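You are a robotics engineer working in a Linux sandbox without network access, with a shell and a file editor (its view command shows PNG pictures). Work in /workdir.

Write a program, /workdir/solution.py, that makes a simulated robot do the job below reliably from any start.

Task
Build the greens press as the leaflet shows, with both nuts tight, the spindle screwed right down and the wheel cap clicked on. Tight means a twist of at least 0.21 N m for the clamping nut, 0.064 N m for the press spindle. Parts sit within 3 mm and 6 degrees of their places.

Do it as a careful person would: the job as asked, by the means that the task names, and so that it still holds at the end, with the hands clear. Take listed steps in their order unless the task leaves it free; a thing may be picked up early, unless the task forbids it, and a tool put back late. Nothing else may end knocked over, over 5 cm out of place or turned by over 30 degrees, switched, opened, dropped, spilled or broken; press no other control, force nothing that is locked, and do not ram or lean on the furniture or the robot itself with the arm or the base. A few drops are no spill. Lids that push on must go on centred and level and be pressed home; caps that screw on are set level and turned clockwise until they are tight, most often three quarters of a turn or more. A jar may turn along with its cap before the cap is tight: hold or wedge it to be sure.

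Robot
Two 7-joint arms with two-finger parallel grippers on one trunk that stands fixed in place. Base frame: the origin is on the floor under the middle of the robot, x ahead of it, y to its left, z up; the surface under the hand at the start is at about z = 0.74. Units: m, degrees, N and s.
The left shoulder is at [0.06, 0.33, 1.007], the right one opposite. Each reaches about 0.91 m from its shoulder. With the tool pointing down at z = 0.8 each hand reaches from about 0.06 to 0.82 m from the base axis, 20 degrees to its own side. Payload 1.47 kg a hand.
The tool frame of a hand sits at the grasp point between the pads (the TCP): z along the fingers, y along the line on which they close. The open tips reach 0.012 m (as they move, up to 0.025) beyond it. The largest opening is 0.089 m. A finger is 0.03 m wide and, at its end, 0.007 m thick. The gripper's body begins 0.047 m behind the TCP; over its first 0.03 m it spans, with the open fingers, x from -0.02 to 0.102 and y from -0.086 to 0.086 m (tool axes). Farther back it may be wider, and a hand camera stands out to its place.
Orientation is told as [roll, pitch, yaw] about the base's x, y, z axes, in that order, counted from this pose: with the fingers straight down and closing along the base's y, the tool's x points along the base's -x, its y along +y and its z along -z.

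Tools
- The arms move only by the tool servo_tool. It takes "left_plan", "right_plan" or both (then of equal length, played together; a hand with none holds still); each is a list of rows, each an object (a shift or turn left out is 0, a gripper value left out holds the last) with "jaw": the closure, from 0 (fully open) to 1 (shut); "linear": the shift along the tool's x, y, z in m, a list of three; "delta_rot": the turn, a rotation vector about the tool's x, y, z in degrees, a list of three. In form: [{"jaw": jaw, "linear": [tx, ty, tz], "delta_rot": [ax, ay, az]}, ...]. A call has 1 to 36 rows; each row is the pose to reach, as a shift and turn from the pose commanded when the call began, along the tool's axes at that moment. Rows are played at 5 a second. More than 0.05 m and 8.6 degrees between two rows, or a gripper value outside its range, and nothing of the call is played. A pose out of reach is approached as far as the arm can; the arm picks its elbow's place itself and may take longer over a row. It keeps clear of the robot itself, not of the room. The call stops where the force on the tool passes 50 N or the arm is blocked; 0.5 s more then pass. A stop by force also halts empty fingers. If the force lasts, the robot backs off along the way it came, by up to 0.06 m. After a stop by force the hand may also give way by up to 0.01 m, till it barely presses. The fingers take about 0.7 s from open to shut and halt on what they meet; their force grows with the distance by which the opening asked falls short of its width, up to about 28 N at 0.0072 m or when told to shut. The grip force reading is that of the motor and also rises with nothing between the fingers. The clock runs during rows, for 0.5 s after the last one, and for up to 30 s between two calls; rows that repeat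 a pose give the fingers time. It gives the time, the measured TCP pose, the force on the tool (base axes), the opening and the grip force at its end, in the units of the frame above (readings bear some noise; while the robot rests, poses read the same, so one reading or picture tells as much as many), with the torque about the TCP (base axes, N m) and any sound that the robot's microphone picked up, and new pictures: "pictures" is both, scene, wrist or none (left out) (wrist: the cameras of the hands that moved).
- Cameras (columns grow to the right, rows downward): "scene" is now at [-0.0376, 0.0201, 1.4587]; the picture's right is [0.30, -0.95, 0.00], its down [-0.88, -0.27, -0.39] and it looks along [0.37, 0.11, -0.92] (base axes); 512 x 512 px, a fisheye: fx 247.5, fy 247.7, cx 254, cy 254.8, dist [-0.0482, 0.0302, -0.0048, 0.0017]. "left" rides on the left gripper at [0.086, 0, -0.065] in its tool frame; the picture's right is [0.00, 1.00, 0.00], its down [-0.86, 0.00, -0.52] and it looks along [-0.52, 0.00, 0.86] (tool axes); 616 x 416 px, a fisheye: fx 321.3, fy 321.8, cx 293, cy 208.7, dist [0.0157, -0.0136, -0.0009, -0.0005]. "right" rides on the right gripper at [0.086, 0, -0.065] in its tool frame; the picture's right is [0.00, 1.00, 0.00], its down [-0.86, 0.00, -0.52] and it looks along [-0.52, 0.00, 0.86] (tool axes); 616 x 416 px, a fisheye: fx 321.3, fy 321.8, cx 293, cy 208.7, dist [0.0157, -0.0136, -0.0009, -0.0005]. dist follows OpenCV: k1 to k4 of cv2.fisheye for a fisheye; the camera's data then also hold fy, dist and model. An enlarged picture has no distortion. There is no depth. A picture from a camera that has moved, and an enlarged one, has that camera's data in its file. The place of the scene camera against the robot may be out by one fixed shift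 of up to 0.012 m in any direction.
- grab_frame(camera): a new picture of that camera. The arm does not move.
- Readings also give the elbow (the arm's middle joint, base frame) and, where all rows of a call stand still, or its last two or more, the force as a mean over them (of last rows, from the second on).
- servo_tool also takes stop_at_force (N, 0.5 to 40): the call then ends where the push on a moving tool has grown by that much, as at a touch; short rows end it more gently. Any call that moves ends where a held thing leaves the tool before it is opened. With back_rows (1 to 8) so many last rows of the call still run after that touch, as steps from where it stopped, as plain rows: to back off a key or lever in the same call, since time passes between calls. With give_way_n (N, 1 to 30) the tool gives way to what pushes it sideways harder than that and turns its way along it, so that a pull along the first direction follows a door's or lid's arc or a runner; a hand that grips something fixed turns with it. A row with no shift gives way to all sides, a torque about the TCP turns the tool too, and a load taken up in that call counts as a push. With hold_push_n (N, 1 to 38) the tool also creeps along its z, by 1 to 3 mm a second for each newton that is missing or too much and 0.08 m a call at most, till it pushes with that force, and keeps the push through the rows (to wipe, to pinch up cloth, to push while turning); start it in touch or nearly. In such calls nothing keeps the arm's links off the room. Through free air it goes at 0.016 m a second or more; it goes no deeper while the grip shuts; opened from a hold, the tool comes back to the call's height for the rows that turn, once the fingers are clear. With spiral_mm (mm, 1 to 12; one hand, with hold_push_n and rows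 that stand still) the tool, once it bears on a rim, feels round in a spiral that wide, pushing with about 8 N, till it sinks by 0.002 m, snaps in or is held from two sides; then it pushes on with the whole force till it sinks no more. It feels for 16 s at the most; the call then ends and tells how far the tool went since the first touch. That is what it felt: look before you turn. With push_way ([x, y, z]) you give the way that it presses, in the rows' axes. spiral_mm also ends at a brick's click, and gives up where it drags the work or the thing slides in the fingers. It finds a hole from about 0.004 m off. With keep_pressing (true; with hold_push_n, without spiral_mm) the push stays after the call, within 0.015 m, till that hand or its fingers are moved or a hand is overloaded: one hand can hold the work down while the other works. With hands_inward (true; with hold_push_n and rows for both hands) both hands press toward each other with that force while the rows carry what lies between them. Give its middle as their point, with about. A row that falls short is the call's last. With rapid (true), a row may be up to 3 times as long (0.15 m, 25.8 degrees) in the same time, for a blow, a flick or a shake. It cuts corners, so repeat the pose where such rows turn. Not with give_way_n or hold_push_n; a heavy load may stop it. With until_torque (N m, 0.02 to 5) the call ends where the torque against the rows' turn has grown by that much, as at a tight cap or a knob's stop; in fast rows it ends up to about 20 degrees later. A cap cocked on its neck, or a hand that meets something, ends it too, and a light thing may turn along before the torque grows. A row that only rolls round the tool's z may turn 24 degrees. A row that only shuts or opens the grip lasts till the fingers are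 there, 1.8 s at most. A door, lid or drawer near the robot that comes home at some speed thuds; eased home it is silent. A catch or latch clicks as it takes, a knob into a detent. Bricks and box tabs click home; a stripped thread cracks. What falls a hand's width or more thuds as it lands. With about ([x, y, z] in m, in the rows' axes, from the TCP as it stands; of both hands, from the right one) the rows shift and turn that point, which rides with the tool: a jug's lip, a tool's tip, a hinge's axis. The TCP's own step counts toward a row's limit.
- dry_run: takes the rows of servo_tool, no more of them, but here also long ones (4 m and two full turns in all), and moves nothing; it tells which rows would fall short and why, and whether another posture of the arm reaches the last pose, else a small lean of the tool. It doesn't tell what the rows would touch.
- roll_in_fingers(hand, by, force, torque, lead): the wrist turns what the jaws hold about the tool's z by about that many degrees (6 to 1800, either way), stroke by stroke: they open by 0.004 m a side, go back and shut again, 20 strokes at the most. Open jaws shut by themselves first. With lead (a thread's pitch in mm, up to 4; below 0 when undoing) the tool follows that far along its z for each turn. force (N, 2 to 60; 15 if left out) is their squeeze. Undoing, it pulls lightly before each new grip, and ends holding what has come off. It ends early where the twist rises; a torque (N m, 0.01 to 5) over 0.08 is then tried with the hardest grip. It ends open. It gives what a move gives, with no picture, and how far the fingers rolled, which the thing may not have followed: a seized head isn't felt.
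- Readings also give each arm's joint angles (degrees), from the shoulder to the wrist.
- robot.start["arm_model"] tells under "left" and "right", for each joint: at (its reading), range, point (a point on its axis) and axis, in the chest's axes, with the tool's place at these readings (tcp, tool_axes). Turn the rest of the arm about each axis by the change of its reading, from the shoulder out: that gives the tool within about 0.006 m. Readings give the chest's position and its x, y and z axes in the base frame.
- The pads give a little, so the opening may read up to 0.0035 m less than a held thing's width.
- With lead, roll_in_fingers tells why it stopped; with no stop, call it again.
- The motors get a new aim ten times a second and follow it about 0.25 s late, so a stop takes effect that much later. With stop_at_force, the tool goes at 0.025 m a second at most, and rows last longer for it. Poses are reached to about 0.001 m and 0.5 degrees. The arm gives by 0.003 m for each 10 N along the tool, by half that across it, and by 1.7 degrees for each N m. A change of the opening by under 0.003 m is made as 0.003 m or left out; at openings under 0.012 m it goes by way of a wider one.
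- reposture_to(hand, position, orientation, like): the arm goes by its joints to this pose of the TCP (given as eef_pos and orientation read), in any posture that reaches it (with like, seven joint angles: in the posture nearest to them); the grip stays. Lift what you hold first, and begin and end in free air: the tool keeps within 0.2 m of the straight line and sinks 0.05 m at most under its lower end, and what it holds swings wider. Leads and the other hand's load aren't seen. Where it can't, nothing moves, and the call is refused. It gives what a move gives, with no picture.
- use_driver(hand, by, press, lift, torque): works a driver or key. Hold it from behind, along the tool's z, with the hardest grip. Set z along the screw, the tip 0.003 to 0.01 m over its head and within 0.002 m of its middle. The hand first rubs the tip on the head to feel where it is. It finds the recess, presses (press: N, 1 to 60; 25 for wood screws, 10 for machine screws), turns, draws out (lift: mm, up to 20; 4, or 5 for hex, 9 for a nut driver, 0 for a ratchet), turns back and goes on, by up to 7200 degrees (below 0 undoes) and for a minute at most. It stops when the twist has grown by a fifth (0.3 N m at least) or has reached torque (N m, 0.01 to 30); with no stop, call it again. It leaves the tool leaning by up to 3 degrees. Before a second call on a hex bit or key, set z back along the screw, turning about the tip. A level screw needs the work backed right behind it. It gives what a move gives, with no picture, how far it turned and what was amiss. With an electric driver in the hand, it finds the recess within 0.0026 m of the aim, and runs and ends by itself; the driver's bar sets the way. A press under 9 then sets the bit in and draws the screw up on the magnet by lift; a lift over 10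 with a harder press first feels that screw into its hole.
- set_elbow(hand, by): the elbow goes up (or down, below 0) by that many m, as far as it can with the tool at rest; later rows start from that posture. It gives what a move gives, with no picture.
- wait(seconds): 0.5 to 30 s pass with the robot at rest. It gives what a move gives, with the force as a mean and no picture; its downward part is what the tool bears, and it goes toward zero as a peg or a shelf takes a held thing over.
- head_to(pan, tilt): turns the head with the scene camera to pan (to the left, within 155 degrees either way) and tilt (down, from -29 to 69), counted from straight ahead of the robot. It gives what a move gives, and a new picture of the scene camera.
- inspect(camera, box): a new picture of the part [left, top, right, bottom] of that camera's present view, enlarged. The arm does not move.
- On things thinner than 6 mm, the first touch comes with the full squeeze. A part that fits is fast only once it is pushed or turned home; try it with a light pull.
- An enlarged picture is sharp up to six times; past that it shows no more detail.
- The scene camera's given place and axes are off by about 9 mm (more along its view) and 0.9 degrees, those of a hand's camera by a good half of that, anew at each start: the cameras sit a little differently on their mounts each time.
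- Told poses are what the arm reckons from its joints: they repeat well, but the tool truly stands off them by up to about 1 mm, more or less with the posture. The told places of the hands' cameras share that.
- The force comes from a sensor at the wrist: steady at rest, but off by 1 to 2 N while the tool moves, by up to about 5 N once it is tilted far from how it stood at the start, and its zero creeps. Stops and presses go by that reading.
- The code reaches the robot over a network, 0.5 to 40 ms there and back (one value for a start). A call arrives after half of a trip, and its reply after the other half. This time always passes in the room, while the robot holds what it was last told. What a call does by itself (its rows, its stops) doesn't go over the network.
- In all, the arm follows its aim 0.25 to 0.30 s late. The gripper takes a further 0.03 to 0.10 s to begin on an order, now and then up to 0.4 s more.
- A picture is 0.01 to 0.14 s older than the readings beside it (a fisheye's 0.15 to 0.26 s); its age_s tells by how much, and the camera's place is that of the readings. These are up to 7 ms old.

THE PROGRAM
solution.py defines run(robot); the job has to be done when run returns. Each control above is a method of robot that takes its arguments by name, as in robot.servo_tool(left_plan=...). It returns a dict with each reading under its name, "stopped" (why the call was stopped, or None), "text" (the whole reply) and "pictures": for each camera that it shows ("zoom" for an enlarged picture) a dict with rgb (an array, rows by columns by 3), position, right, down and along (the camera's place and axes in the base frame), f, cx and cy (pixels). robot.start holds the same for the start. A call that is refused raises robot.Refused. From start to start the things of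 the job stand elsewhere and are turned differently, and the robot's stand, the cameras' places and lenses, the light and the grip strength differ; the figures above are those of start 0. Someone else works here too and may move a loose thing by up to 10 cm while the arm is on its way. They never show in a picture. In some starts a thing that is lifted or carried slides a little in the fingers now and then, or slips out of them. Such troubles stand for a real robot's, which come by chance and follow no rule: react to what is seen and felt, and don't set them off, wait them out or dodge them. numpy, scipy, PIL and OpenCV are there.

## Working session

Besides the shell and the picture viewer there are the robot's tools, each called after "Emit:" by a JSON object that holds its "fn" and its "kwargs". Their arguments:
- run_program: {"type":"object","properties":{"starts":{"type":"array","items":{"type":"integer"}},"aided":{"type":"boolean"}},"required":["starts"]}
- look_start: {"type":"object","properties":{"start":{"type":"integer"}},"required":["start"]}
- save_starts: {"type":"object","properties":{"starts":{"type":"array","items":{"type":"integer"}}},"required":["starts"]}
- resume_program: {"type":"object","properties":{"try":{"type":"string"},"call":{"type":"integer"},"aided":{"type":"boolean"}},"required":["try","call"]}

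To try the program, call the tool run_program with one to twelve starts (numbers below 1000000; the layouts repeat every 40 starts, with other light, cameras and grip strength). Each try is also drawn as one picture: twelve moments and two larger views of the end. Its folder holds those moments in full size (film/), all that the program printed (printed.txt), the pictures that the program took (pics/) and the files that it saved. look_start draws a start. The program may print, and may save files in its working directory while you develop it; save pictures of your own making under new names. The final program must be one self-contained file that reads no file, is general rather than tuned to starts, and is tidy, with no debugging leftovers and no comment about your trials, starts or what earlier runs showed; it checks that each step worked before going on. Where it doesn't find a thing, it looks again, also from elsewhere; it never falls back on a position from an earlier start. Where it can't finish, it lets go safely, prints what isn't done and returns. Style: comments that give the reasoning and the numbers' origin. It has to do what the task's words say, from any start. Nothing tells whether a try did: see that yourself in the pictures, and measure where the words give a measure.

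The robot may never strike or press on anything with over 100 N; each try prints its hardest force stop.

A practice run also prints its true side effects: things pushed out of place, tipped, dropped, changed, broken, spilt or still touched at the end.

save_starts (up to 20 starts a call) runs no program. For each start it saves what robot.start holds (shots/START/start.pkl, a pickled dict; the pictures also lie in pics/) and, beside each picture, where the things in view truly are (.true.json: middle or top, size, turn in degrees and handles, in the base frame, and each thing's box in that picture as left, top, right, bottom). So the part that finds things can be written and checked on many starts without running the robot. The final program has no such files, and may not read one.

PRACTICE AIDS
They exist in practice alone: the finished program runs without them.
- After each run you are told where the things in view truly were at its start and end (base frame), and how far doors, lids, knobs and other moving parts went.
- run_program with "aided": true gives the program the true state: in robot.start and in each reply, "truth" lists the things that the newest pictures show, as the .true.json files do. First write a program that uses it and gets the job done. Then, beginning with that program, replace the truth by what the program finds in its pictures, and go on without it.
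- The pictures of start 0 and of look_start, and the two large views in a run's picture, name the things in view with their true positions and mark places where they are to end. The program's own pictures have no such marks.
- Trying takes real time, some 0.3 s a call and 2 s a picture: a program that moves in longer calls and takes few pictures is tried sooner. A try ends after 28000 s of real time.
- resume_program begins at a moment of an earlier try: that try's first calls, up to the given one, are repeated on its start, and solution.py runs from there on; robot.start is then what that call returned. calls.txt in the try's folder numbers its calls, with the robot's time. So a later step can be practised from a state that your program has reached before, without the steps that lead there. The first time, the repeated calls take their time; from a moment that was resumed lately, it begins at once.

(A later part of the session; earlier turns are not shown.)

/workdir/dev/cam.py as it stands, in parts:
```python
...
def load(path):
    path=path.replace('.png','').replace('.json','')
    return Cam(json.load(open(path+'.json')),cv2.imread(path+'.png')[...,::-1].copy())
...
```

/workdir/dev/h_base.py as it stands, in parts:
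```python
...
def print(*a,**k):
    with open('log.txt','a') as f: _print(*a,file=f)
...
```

```bash
cd /workdir; cat src/p8_job*; cat dev/h_base.py dev/h_job.py; cat dev/st.py dev/ed.py dev/ov.py dev/sv.py
```

```text
# --------------------------------------------------------------------------
# The job
# --------------------------------------------------------------------------

class Step:
    """One part and its seat (mm, degrees) on a base. `mate` is what it has to be lined up with.

    The part is brought to `entry` mm above its seat; the rest of the way it is
    screwed or pressed. Or it is let go `drop` mm above its seat, and slides there."""

    def __init__(self, shape, z, x=0, yaw=0, base=STAND, mate=None, entry=0.0, drop=0.0):
        self.shape, self.base, self.mate = shape, base, mate
        self.seat, self.entry, self.drop = standing(x * MM, 0, z * MM, yaw), entry * MM, drop * MM


RODS = (ROD_X, -ROD_X)
# The leaflet's order. Each height is the sum of the parts' sizes below it.
# The rods thicken at 160 mm. A beam held by its middle jams there at the slightest tilt,
# while a free one finds its way; so it is let go just above, with both rods through it.
# The threads begin 7.6 mm (nut) and 9.3 mm (spindle) before their ends, as felt by the hand.
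STEPS = [Step(DISH, 10), Step(TRIVET, 14, yaw=45), Step(CUP, 26), Step(PLATE, 30),
         *[Step(SLEEVE, 10, x, mate=STAND) for x in RODS],
         Step(BEAM, 120, drop=44),
         *[Step(SPACER, 132, x, mate=STAND) for x in RODS],
         Step(BUSH, 122, mate=BEAM),
         Step(BEAM, 148, drop=16),
         *[Step(WASHER, 160, x, mate=STAND) for x in RODS],
         *[Step(NUT, 168, x, mate=STAND, entry=7.6) for x in RODS],
         Step(SPINDLE, 112, mate=BUSH, entry=9.3),
         Step(WHEEL, 67, base=SQUARED_SPINDLE),
         Step(CAP, 85, base=SQUARED_SPINDLE, mate=SQUARED_SPINDLE)]
# Pitch (mm) and twist (N m): about half as much again as the 0.21 and 0.064 that count as tight.
THREADS = {NUT: (1.25, 0.3), SPINDLE: (1.5, 0.1)}
FIRM = 38           # N: push fits take up to about 35
TRIES = 6


class Press(Workplace):
    def __init__(self, robot):
        super().__init__(robot)
        # One hand measures the stand and fits the parts, so that its errors cancel; the stand
        # is on the left. The other hand brings what that one can't reach.
        self.fitter = self.arms[1]
        self.fitted = []        # the stand and all that is on it

    def latest(self, shape):
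        return next((thing for thing in reversed(self.fitted) if thing.shape is shape), None)

    def locate_stand(self):
        """Measure each rod from right above it. The fitted parts go with the stand."""
        self.fitted = self.fitted or self.find(STAND)
        arm, stand, rods = self.fitter, self.fitted[0], []
        way = arm.outward(stand.pose[:3, 3])
        way += wrap(bearing(stand.pose[:3, 0]) - way, 180)
        for x in RODS:
            rod = carry(stand.pose, [(x * MM, 0, z * MM) for z in (155, 181, 215)])
            poses = [arm.raised(hand_pose(rod[2], way, 0, roll), self.things, MARGIN, OPEN)
                     for roll in (0, 10, -10, 20, -20)]
            self.go(arm, min(poses, key=arm.cost), OPEN)
            pose, support = self.measure([arm.close_up(rod[:2], 12 * MM)], stand, 8 * MM)
            if support < GLIMPSED:
                raise Trouble("the stand's rods aren't where they were")
            rods.append(carry(pose, (x * MM, 0, 0)))
        change = standing(*np.mean(rods, axis=0), bearing(rods[0] - rods[1])) @ inverse(stand.pose)
        for thing in self.fitted:
            thing.pose = change @ thing.pose

    def locate_square(self, spindle):
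        """Measure from two sides how the spindle's square has ended up."""
        arm, views, foot = self.fitter, [], spindle.pose[:3, 3]
        for way in (0, -100):
            self.go(arm, hand_pose(foot + (0, 0, 0.125), arm.outward(foot) + way), OPEN)
            views.append(arm.close_up(foot + [(0, 0, 0.045), (0, 0, 0.095)], 20 * MM))
            views[-1].hidden_by = self.others(spindle)
        guess = search(views, SQUARED_SPINDLE, spindle.pose, 4 * MM, range(-45, 45, 3))
        pose, support = fit(views, SQUARED_SPINDLE, guess, [0.002, 0.002, 0.004, 0, 0, 3], 3 * MM)
        if support < GLIMPSED:
            raise Trouble("the spindle's square can't be made out")
        spindle.shape, spindle.pose = SQUARED_SPINDLE, pose

    def upright_over(self, point):
        """The arm that can best point straight down at this point, and that pose."""
        options = [(arm, hand_pose(point, arm.outward(point))) for arm in self.arms]
        return min(options, key=lambda option: option[0].strain(shift(z=0.04) @ option[1])
                   + (option[0] is not self.fitter) * 2)

    def feel_top(self, part, seat, force=0):
        """Press on a part with the shut fingertips. Returns how far it then stands above its seat."""
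        arm, pose = self.upright_over(carry(seat, (0, 0, part.shape.height + tip_length(0))))
        above = arm.raised(pose, self.things, MARGIN, 0)
        self.go(arm, above, 0)
        arm.set_jaws(0)
        if force:
            arm.move(shift(z=-3 * MM) @ pose, 3 * MM, stop_at_force=TOUCH)
            for _ in range(2):
                arm.push(force)
            arm.move(shift(z=force * 0.3 * MM + 3 * MM) @ arm.pose)      # the arm gives by 0.3 mm a newton
        arm.move(shift(z=-5 * MM) @ pose, 2 * MM, stop_at_force=TOUCH)
        height = arm.pose[2, 3] - pose[2, 3]
        arm.move(above)
        return height

    def screw_down(self, part, seat):
        """Turn a nut or the spindle until it is tight, and feel that it is right down."""
        (pitch, torque), pinch = THREADS[part.shape], part.shape.pinches[0]
        height = pinch.low + tip_length(pinch.width)        # of the TCP above the part's underside
        arm, pose = self.upright_over(carry(part.pose, (0, 0, height)))
        self.go(arm, self.hover(arm, pose, part), OPEN)
        seen, support = self.measure([arm.close_up(part.points(), 10 * MM)], part, 3 * MM, 30)
        if support > SEEN:
            pose[:2, 3] = seen[:2, 3]
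        arm.set_jaws(pinch.width + 18 * MM)
        for _ in range(TRIES):      # a call makes about three turns, and there are six or seven
            arm.move(pose, 5 * MM, stop_at_force=2 * TOUCH)
            stopped = arm.read(self.robot.roll_in_fingers(
                hand=arm.side, by=1800, force=15, torque=torque, lead=pitch))
            pose[2, 3] = max(arm.pose[2, 3], seat[2, 3] + height)
            part.pose = frame(pose[:3, 3] - (0, 0, height), seat[:3, :3])
            if stopped:
                break
        arm.move(self.hover(arm, arm.pose, part), 0.015)
        if "torque" not in (stopped or ""):
            raise Trouble(f"the {part.shape.name} doesn't get tight: {stopped}")
        if abs(gap := self.feel_top(part, part.pose) + part.pose[2, 3] - seat[2, 3]) > 2.5 * MM:
            raise Trouble(f"the {part.shape.name} is tight {gap / MM:.0f} mm above its seat")

    def bring(self, step, goal):
        """Move a part of the step's kind until it is seen to be at the goal. Returns it."""
        # A part that nothing guides is put down again if it is half the allowed 3 mm off.
        guided = step.mate or step.drop or step.base is not STAND
        for tries in range(TRIES):
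            part = min(self.find(step.shape), key=lambda part: np.linalg.norm((part.pose - goal)[:3, 3]))
            miss = as_step(inverse(goal) @ part.pose)
            askew = abs(wrap(miss[5], step.shape.period)) if step.shape is TRIVET else 0
            if np.linalg.norm(miss[:3]) < (4 if guided else 1.2 + 0.3 * tries) * MM and askew < 3:
                return part
            (pick, place), last = self.next_move(part, goal, self.fitter, SLANTS_TO_FIT)
            self.move_part(pick, place, *(self.latest(step.mate), step.drop) if last else ())
        raise Trouble(f"the {step.shape.name} doesn't come to rest at its place")

    def fit_part(self, step):
        if step.shape in (DISH, BEAM):
            self.locate_stand()
        seat = self.latest(step.base).pose @ step.seat
        part = self.bring(step, shift(z=step.entry) @ seat)
        if step.shape in THREADS:
            self.screw_down(part, seat)
        if step.shape is NUT and (first := self.latest(NUT)):
            self.screw_down(first, first.pose)      # the second nut may have drawn the beams further down
        if step.shape is SPINDLE:
            self.locate_square(part)
        if step.shape is BUSH and (gap := self.feel_top(part, seat, FIRM)) > 1.5 * MM:
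            raise Trouble(f"the bush stands {gap / MM:.0f} mm proud")
        if step.shape is CAP:
            self.feel_top(part, seat, FIRM)
            if not any("snap" in sound for arm in self.arms for sound in arm.heard):
                raise Trouble("the wheel cap didn't click")
        if step.shape is not SPINDLE:
            part.pose = seat
        self.loose.remove(part)
        self.fitted.append(part)

    def insist(self, action, *arguments):
        """Do something; after a mishap, clear up and try again."""
        for tries in range(TRIES):
            try:
                if tries:
                    self.recover()
                return action(*arguments)
            except (Trouble, self.robot.Refused) as trouble:
                print(f"Mishap: {trouble}.")
        raise Trouble("it went wrong too often")

    def hands_off(self):
        self.recover()
        for arm in self.arms:
            self.park(arm)


def run(robot):
    press, steps = Press(robot), list(STEPS)
    try:
        press.insist(press.take_stock)
        while steps:
            press.insist(press.fit_part, steps[0])
            del steps[0]
        print("The press is built.")
    except Trouble:
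        print("Not done: " + ", ".join(step.shape.name for step in steps) + ".")
    try:
        press.insist(press.hands_off)
    except Trouble:
        print("The hands could not be moved clear.")

# ---------------- dev harness
import pickle,time,os,traceback,sys
np.set_printoptions(precision=4,suppress=True,linewidth=200)
_print=print
def print(*a,**k):
    with open('log.txt','a') as f: _print(*a,file=f)
def say(*a): _print(*a); print(*a)
class Spy:
    def __init__(s,r,verbose=0): s.r=r; s.start=r.start; s.Refused=r.Refused; s.n=0; s.verbose=verbose; s.jmax=np.zeros(7); s.truth=None
    def __getattr__(s,name):
        f=getattr(s.r,name)
        def g(**k):
            rep=f(**k); s.n+=1
            if rep.get('truth'): s.truth=rep['truth']
            for side in ('left','right'):
                if side+'_joint angles' in rep: s.jmax=np.maximum(s.jmax,np.abs(rep[side+'_joint angles']))
            if name not in ('grab_frame','inspect','wait','set_elbow') and (s.verbose or rep.get('stopped') or 'reach' in rep['text'] or 'hold_push_n' in k or name!='servo_tool'):
                side=k.get('hand') or ('left' if 'left_plan' in k else 'right')
                extra=[l for l in rep['text'].split('\n') if not l.startswith(('left_','right_','t:','chest','head pan','left joints allow','right joints allow'))]
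                print('   #%d %s %s'%(s.n,name[:5],side[0]),{a:b for a,b in k.items() if 'plan' not in a and a not in('push_way','hand')},'z%.1f'%((rep.get(side+'_eef_pos',[0,0,TABLE])[2]-TABLE)*1e3),'F',rep.get(side+'_contact_force'),'w',rep.get(side+'_width'),' | '.join(extra).replace('the commanded pose now lies on the row\'s line, as far along as the tool got','').replace('the force on the tool changed by as much as was asked','FORCE').replace('hand out of reach, approached as far as the arm can','SHORT')[:330],rep.get(side+'_joint angles') if 'reach' in rep['text'] else '')
            return rep
        return g
PICS=[0]
def draw(view,items,name):
    im=view.rgb.copy()
    for shape,pose in items:
        p,w=view.edges(shape,pose)
        if not len(p): continue
        px,n=view.outline(inverse(view.pose)@pose,p,w); off,cl=view.nearest_edges(px,n,3)
        for q,o,c in zip(px,off,cl): cv2.circle(im,(int(q[0]*16),int(q[1]*16)),16,(0,255,0) if c>.2 and abs(o)<1.5 else (255,0,255),-1,cv2.LINE_AA,4)
    PICS[0]+=1; cv2.putText(im,'%d %s'%(PICS[0],name),(4,18),0,.6,(255,255,0),2)
    cv2.imwrite('o%03d.jpg'%PICS[0],im[...,::-1])
def packv(v): return {k:x for k,x in v.__dict__.items() if k not in('tone','colours','hidden_by','open')}
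def unpackv(d):
    v=View.__new__(View); v.__dict__.update(d); v.tone=cv2.GaussianBlur(np.log(v.rgb.astype(np.float32)+30),(0,0),.8); v.colours={}; v.hidden_by=[]
    v.correct(inverse(v.told)@v.pose); return v
SHAPES={v.name:v for v in list(globals().values()) if isinstance(v,Shape) and v is not SQUARED_SPINDLE}
LOOKS=[]; CALL=None
def mm(a,b):
    d=np.r_[(a[:3,3]-b[:3,3])*1e3,Rotation.from_matrix(a[:3,:3]@b[:3,:3].T).as_rotvec(degrees=True)]
    return '[%.1f %.1f %.1f|%.1f %.1f %.1f]'%tuple(d)
_measure=Workplace.measure
def measure(self,views,thing,*a,**k):
    pose,sup=_measure(self,views,thing,*a,**k); who=sys._getframe(1).f_code.co_name
    for view in views:
        draw(view,[(thing.shape,pose)],who+' %.2f'%sup)
        LOOKS.append((PICS[0],who,packv(view),thing.shape.name,thing.pose,pose,sup,[(t.shape.name,t.pose) for t in view.hidden_by]))
    print('  o%d %s %s %s %.2f'%(PICS[0],who,thing.shape.name.split()[-1],mm(pose,thing.pose),sup))
    return pose,sup
Workplace.measure=measure
_feel=Workplace.feel_load
def feel(self,arm,view):
    g=arm.pose@arm.grip; r=_feel(self,arm,view)
    if r: print('    SLID',mm(arm.pose@arm.grip,g),'%.2f w%.1f'%(arm.grip_support,arm.width*1e3)); draw(view,[(arm.load.shape,arm.load.pose)],'slid')
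    return r
Workplace.feel_load=feel
_cal=calibrate
def calibrate(views,thing,span):
    r=_cal(views,thing,span); print('  cal',thing.shape.name,as_step(r[0]),mm(r[1],thing.pose),r[2]); return r
def save_state(w,tag,extra=None):
    d=dict(n=w.robot.n,things=[(t.shape.name,t.pose,t in w.loose) for t in w.things],fix=[a.fix for a in w.arms],aim=[None,None],extra=extra,
           load=[(w.things.index(a.load),a.grip,a.held_width,a.grip_support) if a.load is not None else None for a in w.arms],mount=[a.mount for a in w.arms],lens=[packv(a.lens) for a in w.arms])
    pickle.dump(d,open('state_%s.pkl'%tag,'wb')); print('STATE',tag,'call',w.robot.n)
    if w.survey is not None and not os.path.exists('survey.pkl'): pickle.dump([packv(v) for v in w.survey.views],open('survey.pkl','wb'))
def load_state(cls,robot,folder,tag):
    d=pickle.load(open('/workdir/runs/%s/state_%s.pkl'%(folder,tag),'rb'))
    st=dict(robot.start); st['pictures']=pickle.load(open('/workdir/shots/0/start.pkl','rb'))['pictures']
    if 'left_eef_pos' not in st: st.update({k:v for k,v in robot.wait(seconds=.5).items() if k!='pictures'}); d['n']+=1
    robot.start=st; w=cls(robot); robot.n=CALL or d["n"]
    w.things=[Thing(SHAPES[n],p) for n,p,_ in d['things']]; w.loose=[t for t,(_,_,l) in zip(w.things,d['things']) if l]
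    for a,f,aim,l,m,le in zip(w.arms,d['fix'],d['aim'],d['load'],d['mount'],d['lens']):
        a.fix,a.mount,a.lens=f,m,unpackv(le)
        if l: a.load,a.grip,a.held_width,a.grip_support=w.things[l[0]],*l[1:]
    w.survey=Survey([unpackv(v) for v in pickle.load(open('/workdir/runs/%s/survey.pkl'%folder,'rb'))])
    return w,d['extra']

RESUME=None      # (folder, tag)
STOP_AFTER=None
_run=run
T0=time.time()
def save_press(w,tag):
    save_state(w,tag,[w.things.index(t) for t in w.fitted])
    if w.survey is not None: pickle.dump([packv(v) for v in w.survey.views],open('survey%d.pkl'%w.rounds,'wb')) if not os.path.exists('survey%d.pkl'%w.rounds) else None
_fit_part=Press.fit_part
def fit_part(self,step):
    i=STEPS.index(step); print('=== step',i,step.shape.name,'t%.0f'%(time.time()-T0),'call',self.robot.n)
    _fit_part(self,step); save_press(self,'%d'%i)
    if STOP_AFTER==i: raise KeyboardInterrupt
Press.fit_part=fit_part
_take_stock=Press.take_stock
def take_stock(self):
    if RESUME: return
    _take_stock(self); save_press(self,'s')
    if STOP_AFTER=='s': raise KeyboardInterrupt
Press.take_stock=take_stock
_pick_out=Workplace.pick_out
def pick_out(self,shape):
    n=len(self.things); _pick_out(self,shape)
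    t=self.things[n] if len(self.things)>n else None
    print('  found',shape.name,(t.pose[:3,3].round(3),round(lean(t.pose)),round(bearing(t.pose[:3,2] if lean(t.pose)>5 else t.pose[:3,0]))) if t else None,' '.join('%.2f'%s for s in DET[0][:3]))
Workplace.pick_out=pick_out
DET=[[]]; _detect=Survey.detect
def detect(self,*a):
    r=_detect(self,*a); DET[0]=[s for s,_ in r]; return r
Survey.detect=detect
_next=Workplace.next_move
def next_move(self,part,*a):
    t=time.time(); (pick,place),last=r=_next(self,part,*a)
    print(' move',part.shape.name,pick.arm.side,part.pose[:3,3].round(3),pick.arm.angles(pick.pose).round(),pick.arm.angles(place.pose).round(),'roomy' if pick.roomy else 'tight','last' if last else 'stage %s'%place.thing.pose[:2,3],'%.1fs'%(time.time()-t),'call',self.robot.n); return r
Workplace.next_move=next_move
_ls=Press.locate_stand
def locate_stand(self):
    _ls(self); p=self.fitted[0].pose; print('  stand',p[:2,3],'%.2f'%bearing(p[:3,0]))
Press.locate_stand=locate_stand
_ft=Press.feel_top
def feel_top(self,part,seat,force=0):
    r=_ft(self,part,seat,force); print('  top',part.shape.name,'%.1f (seat %.1f)'%(r*1e3,(seat[2,3]-TABLE)*1e3)); return r
Press.feel_top=feel_top
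_bring=Press.bring
def bring(self,step,goal):
    p=_bring(self,step,goal); print('  off',mm(p.pose,goal)); return p
Press.bring=bring
_fit=fit
def fit(views,shape,guess,*a):
    r=_fit(views,shape,guess,*a)
    if shape is SQUARED_SPINDLE and len(views)==2:
        for v in views: draw(v,[(shape,r[0])],'square')
        print('  o%d square z%.1f yaw %.1f %.2f'%(PICS[0],(r[0][2,3]-TABLE)*1e3,bearing(r[0][:3,0]),r[1]))
    return r
_T=Trouble.__init__
def _tr(self,*a): _T(self,*a); say('TROUBLE',*a)
Trouble.__init__=_tr
def run(robot):
    global Press,STEPS
    robot=Spy(robot); box=[]
    try:
        if RESUME:
            w,ex=load_state(Press,robot,*RESUME); w.fitted=[w.things[i] for i in ex]
            if len(ex)>16: w.fitted[16].shape=SQUARED_SPINDLE
            n=max(0,len(ex)-1)
            w.insist(w.take_stock)
            for step in STEPS[n:]: w.insist(w.fit_part,step)
            w.insist(w.hands_off)
        else: _run(robot)
    except KeyboardInterrupt: pass
    except Exception: say(traceback.format_exc())
    say('calls',robot.n,'t%.0f'%(time.time()-T0),'jmax',robot.jmax.round()); pickle.dump(LOOKS,open('looks.pkl','wb'))
exec(open('/workdir/dev/sv.py').read())
class Fake:
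    def __init__(s): s.start=pickle.load(open('/workdir/shots/0/start.pkl','rb'))
def state(run,tag):
    folder=glob.glob(f'/workdir/runs/{run}*')[0]
    d=pickle.load(open(f'{folder}/state_{tag}.pkl','rb')); w=Workplace(Fake())
    w.things=[Thing(SHAPES[n],p) for n,p,_ in d['things']]; w.loose=[t for t,(_,_,l) in zip(w.things,d['things']) if l]
    w.survey=Survey([unpack(v) for v in pickle.load(open(f'{folder}/survey.pkl','rb'))])
    return w,({k:w.things[i] for k,i in d['extra'].items()} if d['extra'] else {})
def show(w,path='/tmp/v.png',cols=3):
    ims=[]
    for v in w.survey.views:
        v.hidden_by=[]; ims.append(overlay(v,[(t.shape,t.pose) for t in w.things]))
    while len(ims)%cols: ims.append(ims[0]*0)
    cv2.imwrite(path,np.vstack([np.hstack(ims[i:i+cols]) for i in range(0,len(ims),cols)])[...,::-1])
def sub(f,a,b,n=1):
    s=open(f).read(); assert s.count(a)>=1,(f,a); open(f,'w').write(s.replace(a,b) if n==0 else s.replace(a,b,n))
def between(f,a,b,new):
    s=open(f).read(); i=s.index(a); j=s.index(b,i); open(f,'w').write(s[:i]+new+s[j:])
import sys,glob,cv2,numpy as np
d=glob.glob('/workdir/runs/%s*'%sys.argv[1])[0]; ids=[int(a) for a in sys.argv[2:]]
ims=[cv2.imread('%s/o%03d.jpg'%(d,i)) for i in ids]; n=min(4,len(ims)); H=420 if len(ims)>2 else 600
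ims=[cv2.resize(i,None,fx=H/max(i.shape[:2]),fy=H/max(i.shape[:2]),interpolation=cv2.INTER_AREA) for i in ims]
ims=[np.pad(i,((0,H-i.shape[0]),(0,H-i.shape[1]),(0,0))) for i in ims]
while len(ims)%n: ims.append(ims[0]*0)
cv2.imwrite('/tmp/v.png',np.vstack([np.hstack(ims[i:i+n]) for i in range(0,len(ims),n)]))
exec(open('/workdir/dev/tools.py').read())
def survey_log(n):
    f=[g for g in sorted(glob.glob(f'/workdir/runs/01[0-4]_start{n}/log.pkl'))][-1]
    return pickle.load(open(f,'rb'))
NAMES={'press stand':STAND,'drip dish':DISH,'cross trivet':TRIVET,'strainer cup':CUP,'press plate':PLATE,'long sleeve':SLEEVE,'cross beam':BEAM,'short spacer':SPACER,'thick washer':WASHER,'square bush':BUSH,'hand wheel':WHEEL,'clamping nut':NUT}
def truth(n):
    out={}
    for f in glob.glob(f'/workdir/shots/{n%40}/pics/*.true.json'):
        d=json.load(open(f)); d=d if isinstance(d,list) else d.get('things',d)
        for t in d:
            if t['name'] in NAMES:
                out[(t['name'],round(t['centre'][0],2),round(t['centre'][1],2))]=(NAMES[t['name']],standing(*t['centre'][:2],t['foot_top_z'][0],t['yaw']+(30 if 'nut' in t['name'] else 0)))
    return list(out.values())
def unpack(d):
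    v=View.__new__(View); v.__dict__.update(d); v.tone=cv2.GaussianBlur(np.log(v.rgb.astype(np.float32)+30),(0,0),.8); v.colours={}; v.hidden_by=[]
    v.correct(inverse(v.told)@v.pose); return v
def cal_log(n,run='012'):
    d=pickle.load(open(f'/workdir/runs/{run}_start{n}/log.pkl','rb'))
    return [unpack(v) for v in d['views']],{k:([unpack(v) for v in c],p,f) for k,(c,p,f) in d['cal'].items()}
SHAPES={v.name:v for v in list(globals().values()) if isinstance(v,Shape) and v is not SQUARED_SPINDLE}
def looks(run):
    out=[]
    for i,who,v,name,p0,p,sup,hid in pickle.load(open(glob.glob(f'/workdir/runs/{run}*/looks.pkl')[0],'rb')):
        v=unpack(v); v.hidden_by=[Thing(SHAPES[n],q) for n,q in hid]; out.append((i,who,v,SHAPES[name],p0,p,sup))
    return out
def mm(a,b):
    d=np.r_[(a[:3,3]-b[:3,3])*1e3,Rotation.from_matrix(a[:3,:3]@b[:3,:3].T).as_rotvec(degrees=True)]
    return '[%.1f %.1f %.1f|%.1f %.1f %.1f]'%tuple(d)
```

View /workdir/start0/pics/000_scene.png

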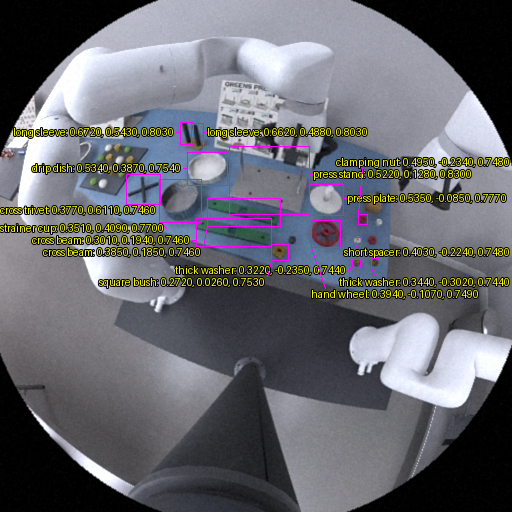

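```bash
cd /workdir; nproc; free -g | head -2; cat /tmp/c.py; echo ------; cat dev/dims.py; echo ------; cat dev/h_c2.py; echo -----; cat dev/det.py; echo ----; cat dev/tools.py; ls runs | tail -20
```

```text
2
               total        used        free      shared  buff/cache   available
Mem:               3           0           3           0           0           3
src=open('/workdir/dev/dims.py').read().replace("LOG=pickle.load","#")
exec(open('/workdir/dev/sv.py').read()); exec(src.split('\n',1)[1])
MAKE={'drip dish':(lambda R,H,r,f:Light(barrel(R,0,H),bore(r,f,H)),[75,28,72,4]),
 'strainer cup':(lambda R,H,r,f:Light(barrel(R,0,H),bore(r,f,H)),[68,60,65,4]),
 'cross trivet':(lambda L,W,H:Light(brick(L,W,0,H),brick(W,L,0,H)),[138,12,12]),
 'press plate':(lambda R,h,r,H:Light(barrel(R,0,h),barrel(r,h,H)),[62,6,12,75]),
 'cross beam':(lambda L,W,z0,H,S:Light(brick(L,W,z0,H),slot(S,z0,H),*[bore(5.85,z0,H,at=(x,0)) for x in (-105,105)]),[250,39.9,.1,11.9,25.2]),
 'hand wheel':(lambda R,h,r,w,s,hr,H,S:Light(barrel(R,0,h),bore(r,0,h),brick(80,w,1,s),brick(w,80,1,s),barrel(hr,0,H),slot(S,0,H)),[50,9.7,39,7.8,8,15,17,13.1]),
 'square bush':(lambda W,z,H,r:Light(brick(24,24,0,z),brick(W,W,z,H),bore(r,0,H)),[36,10,26,7]),
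 'thick washer':(lambda R,H,r:Light(barrel(R,0,H,.6),bore(r,0,H,.6)),[13,8,5.3]),
 'short spacer':(lambda R,H,r:Light(barrel(R,0,H,.6),bore(r,0,H,.6)),[11,16,5.3]),
 'clamping nut':(lambda R,H,l,r:Light(barrel(9,0,5),barrel(R,5,H,.8,lobes=l),bore(r,0,H)),[15.5,17,1.25,4.3]),
 'wheel cap':(lambda R,h,H:Light(Solid([(0,R),(h,R),(H,0)])),[12,11.5,14]),
 'press stand':(lambda r,s,t,H:Light(Solid([(100,r),(s,r),(s+1,t),(H-1,t),(H,t-1)],at=(-105,0))),[5,160,4,181])}
if __name__=='__main__':
  for n in (83,82):
    out,fix,mount=pickle.load(open(f'runs/035_start{n}/cal.pkl','rb')); print(n,as_step(fix)); objs=[]
    for name,(make,dims) in MAKE.items():
        V=[unpack(v) for nm,p,v in out if nm==name]
        if not V: continue
        g=[p for nm,p,v in out if nm==name][0]; sh=SHAPES[name]; yaw=sh.period and sh is not STAND
        p=search(V,sh,g,.006,Thing(sh,g).likely_turns(8) if yaw else (0,)); p,s=fit(V,sh,p,[.003,.003,0,0,0,3 if yaw else 0],1.5*MM)
        print(name,'%.2f'%s,' '.join(mm(fit([v],sh,p,[.003,.003,.003,0,0,0],1*MM)[0],p).split('|')[0]+']' for v in V))
        o=dict(name=name,make=make,dims=dims,dsig=1.0,pose=p,psig=[.003,.003,0,0,0,2 if yaw else 0],pics=V,views=V,guess=p); objs.append(o)
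        joint([o],fix,[0]*6,viewsig=(.0002,.03)); print('    ',np.round(o['dims'],2),np.round(np.array(o['dims'])-dims,1),o['sup'])
    pickle.dump([(o['name'],o['dims'],o['pose']) for o in objs],open(f'/tmp/dims{n}.pkl','wb'))
    if n==83: tile([overlay(o['views'][i],[(o['make'](*o['dims']),o['pose'])]) for o in objs[:2] for i in (0,2,3)],3,'/tmp/v.png')
------
exec(open('/workdir/dev/tools.py').read())
LOG=pickle.load(open('/workdir/runs/009_start13/log.pkl','rb'))
def raw(shape,eye,sp):
    cs=[c for s in shape.solids if s.drawn for c in s.curves(eye,sp)]
    return np.vstack([(c[1:]+c[:-1])/2 for c in cs]),np.vstack([np.diff(c,axis=0) for c in cs])
def joint(objs,fix,fixsig,reach=(1.5,1,.6,.4,.3),viewsig=(.0004,.05)):
    """objs: list of dict(make,dims,dsig,pose,psig,pics). Returns new fix; updates in place"""
    for stage in reach:
      for it in range(2):
        n=6; idx=[]
        for o in objs:
            o['i']=n; n+=6+len(o['dims'])+6*len(o['pics'])
        A=[];b=[]; sig=np.zeros(n); sig[:6]=fixsig; cur=np.zeros(n)
        for o in objs:
            i=o['i']; nd=len(o['dims']); sig[i:i+6]=o['psig']; sig[i+6:i+6+nd]=o['dsig']
            o.setdefault('dv',np.zeros((len(o['pics']),6)))
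            sh=o['make'](*o['dims']); o['sup']=[]
            for k,v in enumerate(o['views']):
                j=i+6+nd+6*k; sig[j:j+6]=[viewsig[0]]*3+[viewsig[1]]*3; cur[j:j+6]=o['dv'][k]
                v.pose=v.told@small(o['dv'][k])@fix
                eye=carry(inverse(o['pose']),v.pose[:3,3]); sp=np.clip(sh.radius/25,.6*MM,2*MM)*1.00371
                P,W=raw(sh,eye,sp); keep=(np.abs(sh.distance(P))<.3*MM)&~sh.hides(P,eye)&v.shows(v.pixels(carry(o['pose'],P)))
                P,W=P[keep],W[keep]; W/=np.linalg.norm(W,axis=1,keepdims=True)
                T=inverse(v.pose)@o['pose']; px,nn=v.outline(T,P,W); sc=v.focal[0]/np.linalg.norm(T[:3,3]); win=max(2,stage*MM*sc)
                off,cl=v.nearest_edges(px,nn,win); w=np.sqrt(cl)/(1+(2*off/win)**2)/win
                o['sup'].append(round(float(np.mean((cl>.2)&(np.abs(off)<max(1.2,.35*MM*sc)))),2))
                J=np.zeros((len(P),n))
                for a in range(6):
                    e=np.eye(6)[a]*(1e-6 if a<3 else 1e-3)
                    J[:,a]=J[:,j+a]=((v.lens(carry(inverse(small(e))@T,P))-px)*nn).sum(1)/e[a]
                    J[:,i+a]=((v.lens(carry(T@small(e),P))-px)*nn).sum(1)/e[a]
                for a in range(nd):
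                    d=np.array(o['dims'],float); d[a]+=1e-5
                    P2,_=raw(o['make'](*d),eye,sp)
                    if len(P2)==len(keep): J[:,i+6+a]=((v.lens(carry(T,P2[keep]))-px)*nn).sum(1)/1e-5
                A.append(J*w[:,None]); b.append(off*w)
        fr=sig>0
        A=np.vstack(A)[:,fr]; A=np.vstack([A,np.diag(1/sig[fr])]); b=np.r_[np.concatenate(b),-cur[fr]/sig[fr]]
        x=np.zeros(n); x[fr]=np.linalg.lstsq(A*sig[fr],b,rcond=None)[0]*sig[fr]
        fix=fix@small(x[:6])
        for o in objs:
            i=o['i']; nd=len(o['dims']); o['pose']=o['pose']@small(x[i:i+6]); o['dims']=np.array(o['dims'])+x[i+6:i+6+nd]; o['dv']+=x[i+6+nd:i+6+nd+6*len(o['pics'])].reshape(-1,6)
    return fix
def obj(name,make,dims,fix,dsig=1.0,yaw=True,span=.008,yaws=(0,),guess=None,zsig=0):
    pics=[l for l in LOG if l['name']==name]; views=[View(l['pic'],fix) for l in pics]; sh=make(*dims)
    g=pics[0]['guess'] if guess is None else guess
    p=search(views[0],sh,g,span,yaws); p,s=fit(views,sh,p,[.005,.005,0,0,0,3 if yaw else 0],3*MM)
    return dict(name=name,make=make,dims=dims,dsig=dsig,pose=p,psig=[.003,.003,zsig,0,0,2 if yaw else 0],pics=pics,views=views,guess=g)
def report(objs):
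    for o in objs: print(o['name'],np.round(o['dims'],2),as_step(inverse(o['guess'])@o['pose']),o['sup'],np.abs(o['dv']).max(0))
def show(objs,path,n=3,k=(0,1,2),sc=1): tile([overlay(o['views'][i],[(o['make'](*o['dims']),o['pose'])]) for o in objs for i in k],n,path,sc)

class Light(Shape):
    def __init__(s,*solids):
        s.solids=solids; full=[q for q in solids if not q.hole]; s.height=max(q.z[-1] for q in full)
        s.radius=max(np.linalg.norm(np.abs(q.at)+q.box+q.grow.max()) if q.box is not None else np.linalg.norm(q.at)+q.grow.max()+q.lobes for q in full)
------
def run(robot):
    robot=Spy(robot); out=[]
    try:
        w=Workplace(robot); w.take_stock(); arm=w.arms[1]
        for sh in (WHEEL,BEAM,DISH,CUP,TRIVET,PLATE,BUSH,NUT,WASHER,SPACER,CAP,STAND):
            t=min(w.find(sh),key=lambda t:np.linalg.norm(t.middle()-arm.shoulder)); m=t.pose[:3,3]+(0,0,sh.height); pts=t.points()
            if sh is STAND:
                rod=carry(t.pose,[(-.105,0,z*MM) for z in (155,181)]); m=rod[1]; pts=rod
            if np.linalg.norm((m-arm.shoulder)[:2])>.72: continue
            for h,way in [(.1,-120),(.04,-120),(.04,-40),(.04,40),(.04,120),(.1,60)]:
                way+=arm.outward(m)
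                try: w.go(arm,arm.raised(hand_pose(m+(0,0,h),way),w.things,MARGIN,OPEN),OPEN)
                except Trouble as e: print(e); continue
                out.append((sh.name,t.pose,packv(arm.close_up(pts,10*MM))))
    except Exception: say(traceback.format_exc())
    pickle.dump((out,arm.fix,arm.mount),open('cal.pkl','wb'))
-----
exec(open('/workdir/dev/sv.py').read())
import time
ORDER=[(BEAM,2),(WHEEL,1),(STAND,1),(DISH,1),(PLATE,1),(CUP,1),(TRIVET,1),(LEAFLET,1),(SLEEVE,2),(BLOCK,1),(BUSH,1),(NUT,2),(WASHER,2),(CAP,1),(SPACER,2),(SPINDLE,1)]
for n in map(int,sys.argv[1:]):
    T=truth(n); V,_=cal_log(n)
    S=Survey(V); known=[]; out=[]; t0=time.time()
    for sh,c in ORDER:
        t=time.time(); r=S.detect(sh,known,*((known[3].pose[:3,3],.4) if sh is LEAFLET else (np.zeros(3),1.0)))
        err=[min([apart(p.pose,q) for s,q in T if s is sh]+[9]) for _,p in r[:c]]
        out.append('%s %s|%s %s%s'%(sh.name.split()[-1],' '.join('%.2f'%s for s,_ in r[:c]),' '.join('%.2f'%s for s,_ in r[c:c+1]),' '.join('%.0f'%(e*1e3) if e<9 else '-' for e in err),' %.1fs'%(time.time()-t) if time.time()-t>3 else ''))
        known+=[p for _,p in r[:c]]
        if sh is SLEEVE: known+=[Thing(PEG,shift(z=-.008)@p.pose) for _,p in r[:c]]
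    print(n,'%.0fs'%(time.time()-t0),'; '.join(out),known[-1].middle(),round(bearing(known[-1].pose[:3,2])))
    for v in V: v.hidden_by=[]
    tile([overlay(v,[(k.shape,k.pose) for k in known]) for v in V],3,f'/tmp/d{n}.png')
----
import sys,glob,pickle,json,os
sys.path.insert(0,'/workdir/dev')
import numpy as np, cv2
from cam import tile
np.set_printoptions(precision=4,suppress=True,linewidth=200)
for f in sorted(glob.glob('/workdir/src/p*.py')): exec(compile(open(f).read(),f,'exec'))
def loadpic(path):
    path=path.replace('.png','').replace('.json','')
    d=json.load(open(path+'.json')); d['rgb']=cv2.imread(path+'.png')[...,::-1].copy(); return d
def overlay(view,items,up=1,crop=False):
    im=cv2.resize(view.rgb,None,fx=up,fy=up,interpolation=cv2.INTER_CUBIC) if up!=1 else view.rgb.copy()
    al=[]
    for shape,pose in items:
        p,w=view.edges(shape,pose)
        if not len(p): continue
        px,n=view.outline(inverse(view.pose)@pose,p,w); off,cl=view.nearest_edges(px,n,3)
        al.append(px)
        for q,o,c in zip((px+.5)*up-.5,off,cl):
            cv2.circle(im,(int(q[0]*16),int(q[1]*16)),16,(0,255,0) if c>.2 and abs(o)<1.5 else (255,0,255),-1,cv2.LINE_AA,4)
    if crop and al:
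        al=np.vstack(al)*up; a=np.maximum(al.min(0)-20,0).astype(int); b=(al.max(0)+20).astype(int); im=im[a[1]:b[1],a[0]:b[0]]
    return im
022_start67
022_start73
023_start63
024_start63
025_start73
026_start73
027_start73
028_start73
029_start73
030_start73
031_start73
032_start73
033_start81
033_start82
033_start83
033_start86
034_start46
034_start83
035_start82
035_start83
```

```bash
cd /workdir; python3 - <<'E'
import json,glob
seen={}
for f in glob.glob('shots/*/pics/*.true.json'):
    d=json.load(open(f)); d=d if isinstance(d,list) else d.get('things',d)
    for t in d:
        seen.setdefault(t['name'],t)
for k,t in seen.items(): print(k,{a:b for a,b in t.items() if a not in('name','box')})
E
time python3 /tmp/c.py
```

```text
press stand {'centre': [0.568, 0.138, 0.83], 'size': [0.26, 0.17, 0.181], 'yaw': -83.0, 'tilt': 0, 'foot_top_z': [0.74, 0.921]}
drip dish {'centre': [0.57, 0.394, 0.754], 'size': [0.15, 0.15, 0.028], 'yaw': -90.0, 'tilt': 0, 'foot_top_z': [0.74, 0.768]}
cross trivet {'centre': [0.521, 0.569, 0.746], 'size': [0.138, 0.138, 0.012], 'yaw': -60.0, 'tilt': 0, 'foot_top_z': [0.74, 0.752]}
strainer cup {'centre': [0.398, 0.402, 0.77], 'size': [0.136, 0.136, 0.06], 'yaw': -82.0, 'tilt': 0, 'foot_top_z': [0.74, 0.8]}
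press plate {'centre': [0.611, -0.09, 0.777], 'size': [0.124, 0.124, 0.075], 'yaw': -86.0, 'tilt': 0, 'foot_top_z': [0.74, 0.815]}
long sleeve {'centre': [0.706, 0.481, 0.803], 'size': [0.022, 0.022, 0.11], 'yaw': -90.0, 'tilt': 0, 'foot_top_z': [0.748, 0.858]}
cross beam {'centre': [0.33, 0.166, 0.746], 'size': [0.25, 0.04, 0.012], 'yaw': -86.0, 'tilt': 0, 'foot_top_z': [0.74, 0.752]}
short spacer {'centre': [0.531, -0.193, 0.748], 'size': [0.022, 0.022, 0.016], 'yaw': 110.0, 'tilt': 0, 'foot_top_z': [0.74, 0.756]}
thick washer {'centre': [0.354, -0.297, 0.744], 'size': [0.026, 0.026, 0.008], 'yaw': -95.0, 'tilt': 0, 'foot_top_z': [0.74, 0.748]}
square bush {'centre': [0.733, -0.137, 0.753], 'size': [0.036, 0.036, 0.026], 'yaw': 16.0, 'tilt': 0, 'foot_top_z': [0.74, 0.766]}
hand wheel {'centre': [0.439, -0.091, 0.749], 'size': [0.1, 0.1, 0.018], 'yaw': -130.0, 'tilt': 0, 'foot_top_z': [0.74, 0.758]}
clamping nut {'centre': [0.482, -0.214, 0.748], 'size': [0.032, 0.032, 0.017], 'yaw': -95.0, 'tilt': 0, 'foot_top_z': [0.74, 0.757]}
83 [-0.0003  0.0047  0.0035 -0.162   0.423   0.0092]
drip dish 0.63 [-0.1 0.1 -1.2] [-0.0 -0.1 -0.9] [0.1 0.2 -1.2] [-0.1 0.1 -1.0] [-0.0 0.2 -1.0] [-0.0 -0.1 -1.0]
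     [75.04 26.8  71.95  4.3 ] [ 0.  -1.2 -0.1  0.3] [0.91, 0.92, 0.85, 0.89, 0.87, 0.92]
strainer cup 0.56 [-0.1 0.3 -1.2] [-0.2 0.1 -1.0] [-0.1 -0.0 -1.0] [-0.1 -0.0 -1.0] [-0.0 -0.1 -0.8] [-0.1 -0.1 -1.2]
     [67.97 58.84 64.91  3.91] [-0.  -1.2 -0.1 -0.1] [0.8, 0.84, 0.83, 0.84, 0.84, 0.83]
cross trivet 0.49 [0.1 0.4 -1.6] [-0.3 0.2 0.1] [-0.8 0.2 -1.5] [0.0 -0.9 -1.7] [-0.0 -0.0 0.5] [-0.1 0.0 0.1]
     [137.41  11.23  11.11] [-0.6 -0.8 -0.9] [0.82, 0.78, 0.75, 0.9, 0.85, 0.96]
press plate 0.80 [-0.2 -0.0 -0.1] [0.1 -0.0 -0.2] [-0.0 0.1 -0.4] [-0.2 0.2 -0.3] [0.1 -0.2 -0.3] [0.1 -0.0 -0.5]
     [62.01  5.59 12.02 73.51] [ 0.  -0.4  0.  -1.5] [0.95, 0.9, 0.83, 0.82, 0.86, 0.92]
cross beam 0.77 [0.2 -0.3 -0.8] [0.1 -0.4 -0.8] [0.2 0.3 -0.9] [0.0 0.0 -0.9] [-0.4 -0.1 -1.0] [0.0 0.6 -0.8]
     [250.26  39.85  -0.55  11.02  25.14] [ 0.3 -0.1 -0.7 -0.9 -0.1] [0.98, 0.99, 0.9, 1.0, 0.99, 0.94]
hand wheel 0.96 [0.1 0.0 -0.3] [0.1 0.1 0.1] [-0.1 0.1 -0.1] [0.1 0.1 0.0] [0.0 -0.1 0.1] [-0.1 -0.1 0.1]
     [49.99  9.67 38.95  7.77  7.98 15.07 17.15 13.21] [-0.  -0.  -0.1 -0.  -0.   0.1  0.2  0.1] [0.98, 0.98, 0.94, 0.96, 0.98, 0.97]
thick washer 0.82 [0.1 0.1 -0.7] [0.2 0.1 -0.7] [0.0 0.3 -0.9] [-0.5 -0.0 -0.8] [-0.0 -0.3 -0.6] [-0.3 0.0 -0.8]
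     [12.98  7.41  4.68] [-0.  -0.6 -0.6] [0.96, 1.0, 0.98, 0.99, 0.98, 0.98]
short spacer 0.89 [0.0 0.1 0.1] [0.2 -0.0 -0.1] [-0.3 -0.0 0.2] [-0.1 -0.2 0.2] [0.2 0.1 0.1] [-0.0 -0.2 0.1]
     [11.02 15.84  5.59] [ 0.  -0.2  0.3] [0.81, 0.92, 0.95, 0.98, 0.92, 0.92]
clamping nut 0.87 [-0.2 0.0 -0.0] [-0.3 -0.0 0.2] [-0.0 -0.5 -0.1] [0.4 -0.3 0.1] [0.1 0.3 0.1] [0.2 0.1 -0.1]
     [15.61 16.13  1.28  4.32] [ 0.1 -0.9  0.   0. ] [0.97, 1.0, 0.99, 1.0, 0.98, 0.99]
wheel cap 0.99 [0.2 -0.0 0.1] [0.3 0.3 -0.3] [-0.1 0.1 -0.1] [0.1 -0.1 0.2] [0.1 -0.2 -0.0] [-0.0 0.1 0.0]
     [12.   11.47 14.  ] [-0. -0.  0.] [1.0, 1.0, 1.0, 1.0, 1.0, 0.99]
press stand 0.72 [0.4 0.2 -1.5] [-0.0 -0.0 -0.4] [-0.3 0.5 -1.4] [0.2 0.1 -0.4] [0.0 -0.0 -0.5] [-0.0 -0.1 -1.2]
     [  4.98 160.04   4.02 180.5 ] [-0.   0.   0.  -0.5] [0.81, 0.86, 0.8, 0.84, 0.85, 0.84]
82 [-0.0015  0.0028  0.0046  0.1264 -0.1581  0.1374]
drip dish 0.61 [0.1 0.3 -0.9] [-0.1 -0.1 -0.8] [0.1 0.1 -1.1] [-0.1 0.2 -1.0] [-0.3 0.2 -1.0] [0.2 -0.2 -1.0]
     [75.05 26.83 71.93  4.3 ] [ 0.1 -1.2 -0.1  0.3] [0.86, 0.9, 0.86, 0.87, 0.82, 0.88]
strainer cup 0.48 [-0.1 0.5 -1.0] [-0.1 0.0 -1.0] [-0.4 -0.1 -1.1] [-0.1 -0.1 -1.1] [0.0 0.2 -0.4] [-0.0 -0.1 -1.3]
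     [67.78 59.28 65.43  3.22] [-0.2 -0.7  0.4 -0.8] [0.72, 0.71, 0.67, 0.67, 0.65, 0.65]
cross trivet 0.51 [-0.3 1.4 -1.7] [-0.0 1.1 -1.4] [-1.6 0.0 -1.7] [-0.1 -0.7 -0.8] [0.1 0.1 0.4] [0.1 -0.4 -2.3]
     [137.62  11.73  10.21] [-0.4 -0.3 -1.8] [0.74, 0.78, 0.67, 0.89, 0.92, 0.91]
cross beam 0.77 [0.2 -0.1 -0.8] [-0.3 -0.1 -1.0] [-0.1 -0.4 -0.9] [-0.5 -0.2 -1.1] [-0.4 -0.2 -0.9] [-0.1 0.3 -0.9]
     [249.96  39.86  -0.55  10.94  25.08] [-0.  -0.  -0.7 -1.  -0.1] [0.98, 0.97, 0.9, 0.99, 0.96, 0.96]
hand wheel 0.85 [0.6 -0.0 0.0] [-0.1 -0.1 -0.1] [0.0 0.0 -0.2] [-0.1 0.1 -0.2] [0.1 0.2 -0.2] [-0.1 -0.1 -0.3]
     [49.99  9.55 38.93  7.95  7.78 15.08 17.   13.16] [-0.  -0.2 -0.1  0.2 -0.2  0.1 -0.   0.1] [0.98, 0.96, 0.94, 0.94, 0.97, 0.97]
thick washer 0.67 [0.2 0.1 -0.9] [-0.2 0.2 -0.7] [-0.3 0.3 -0.8] [-0.3 0.1 -1.0] [0.0 0.1 -0.8] [-0.1 -0.2 -0.7]
     [12.99  7.36  4.67] [-0.  -0.6 -0.6] [0.96, 0.99, 0.95, 1.0, 0.99, 0.99]
short spacer 0.88 [0.1 0.0 -0.0] [-0.3 0.1 0.1] [-0.5 -0.1 0.0] [0.1 -0.1 -0.4] [-0.0 0.0 -0.0] [0.2 -0.3 0.3]
     [11.02 15.75  5.61] [ 0.  -0.2  0.3] [0.89, 0.94, 0.97, 0.99, 0.93, 0.95]
clamping nut 0.67 [-0.0 -0.0 0.1] [-0.8 0.1 -0.2] [-0.3 -0.2 -0.1] [0.3 -0.3 -0.5] [-0.0 0.7 -0.0] [0.2 0.1 -0.1]
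     [15.61 16.05  1.28  4.31] [ 0.1 -0.9  0.   0. ] [0.96, 1.0, 0.97, 0.99, 0.97, 0.99]
wheel cap 0.97 [0.3 0.1 -0.2] [-0.3 0.0 0.1] [-0.3 0.1 -0.2] [-0.2 -0.2 -0.2] [0.3 0.1 -0.1] [-0.0 -0.0 -0.1]
     [12.   11.43 14.  ] [-0.  -0.1  0. ] [1.0, 1.0, 1.0, 1.0, 1.0, 0.99]
press stand 0.52 [0.1 0.5 0.7] [-0.5 0.3 0.5] [0.0 0.7 -1.5] [-0.1 -0.1 -0.3] [-0.5 0.2 -0.6] [0.1 -0.0 0.0]
     [  4.99 159.3    3.99 180.32] [-0.  -0.7 -0.  -0.7] [0.83, 0.71, 0.69, 0.84, 0.82, 0.85]
real	0m18.092s
user	0m26.492s
sys	0m0.415s
```

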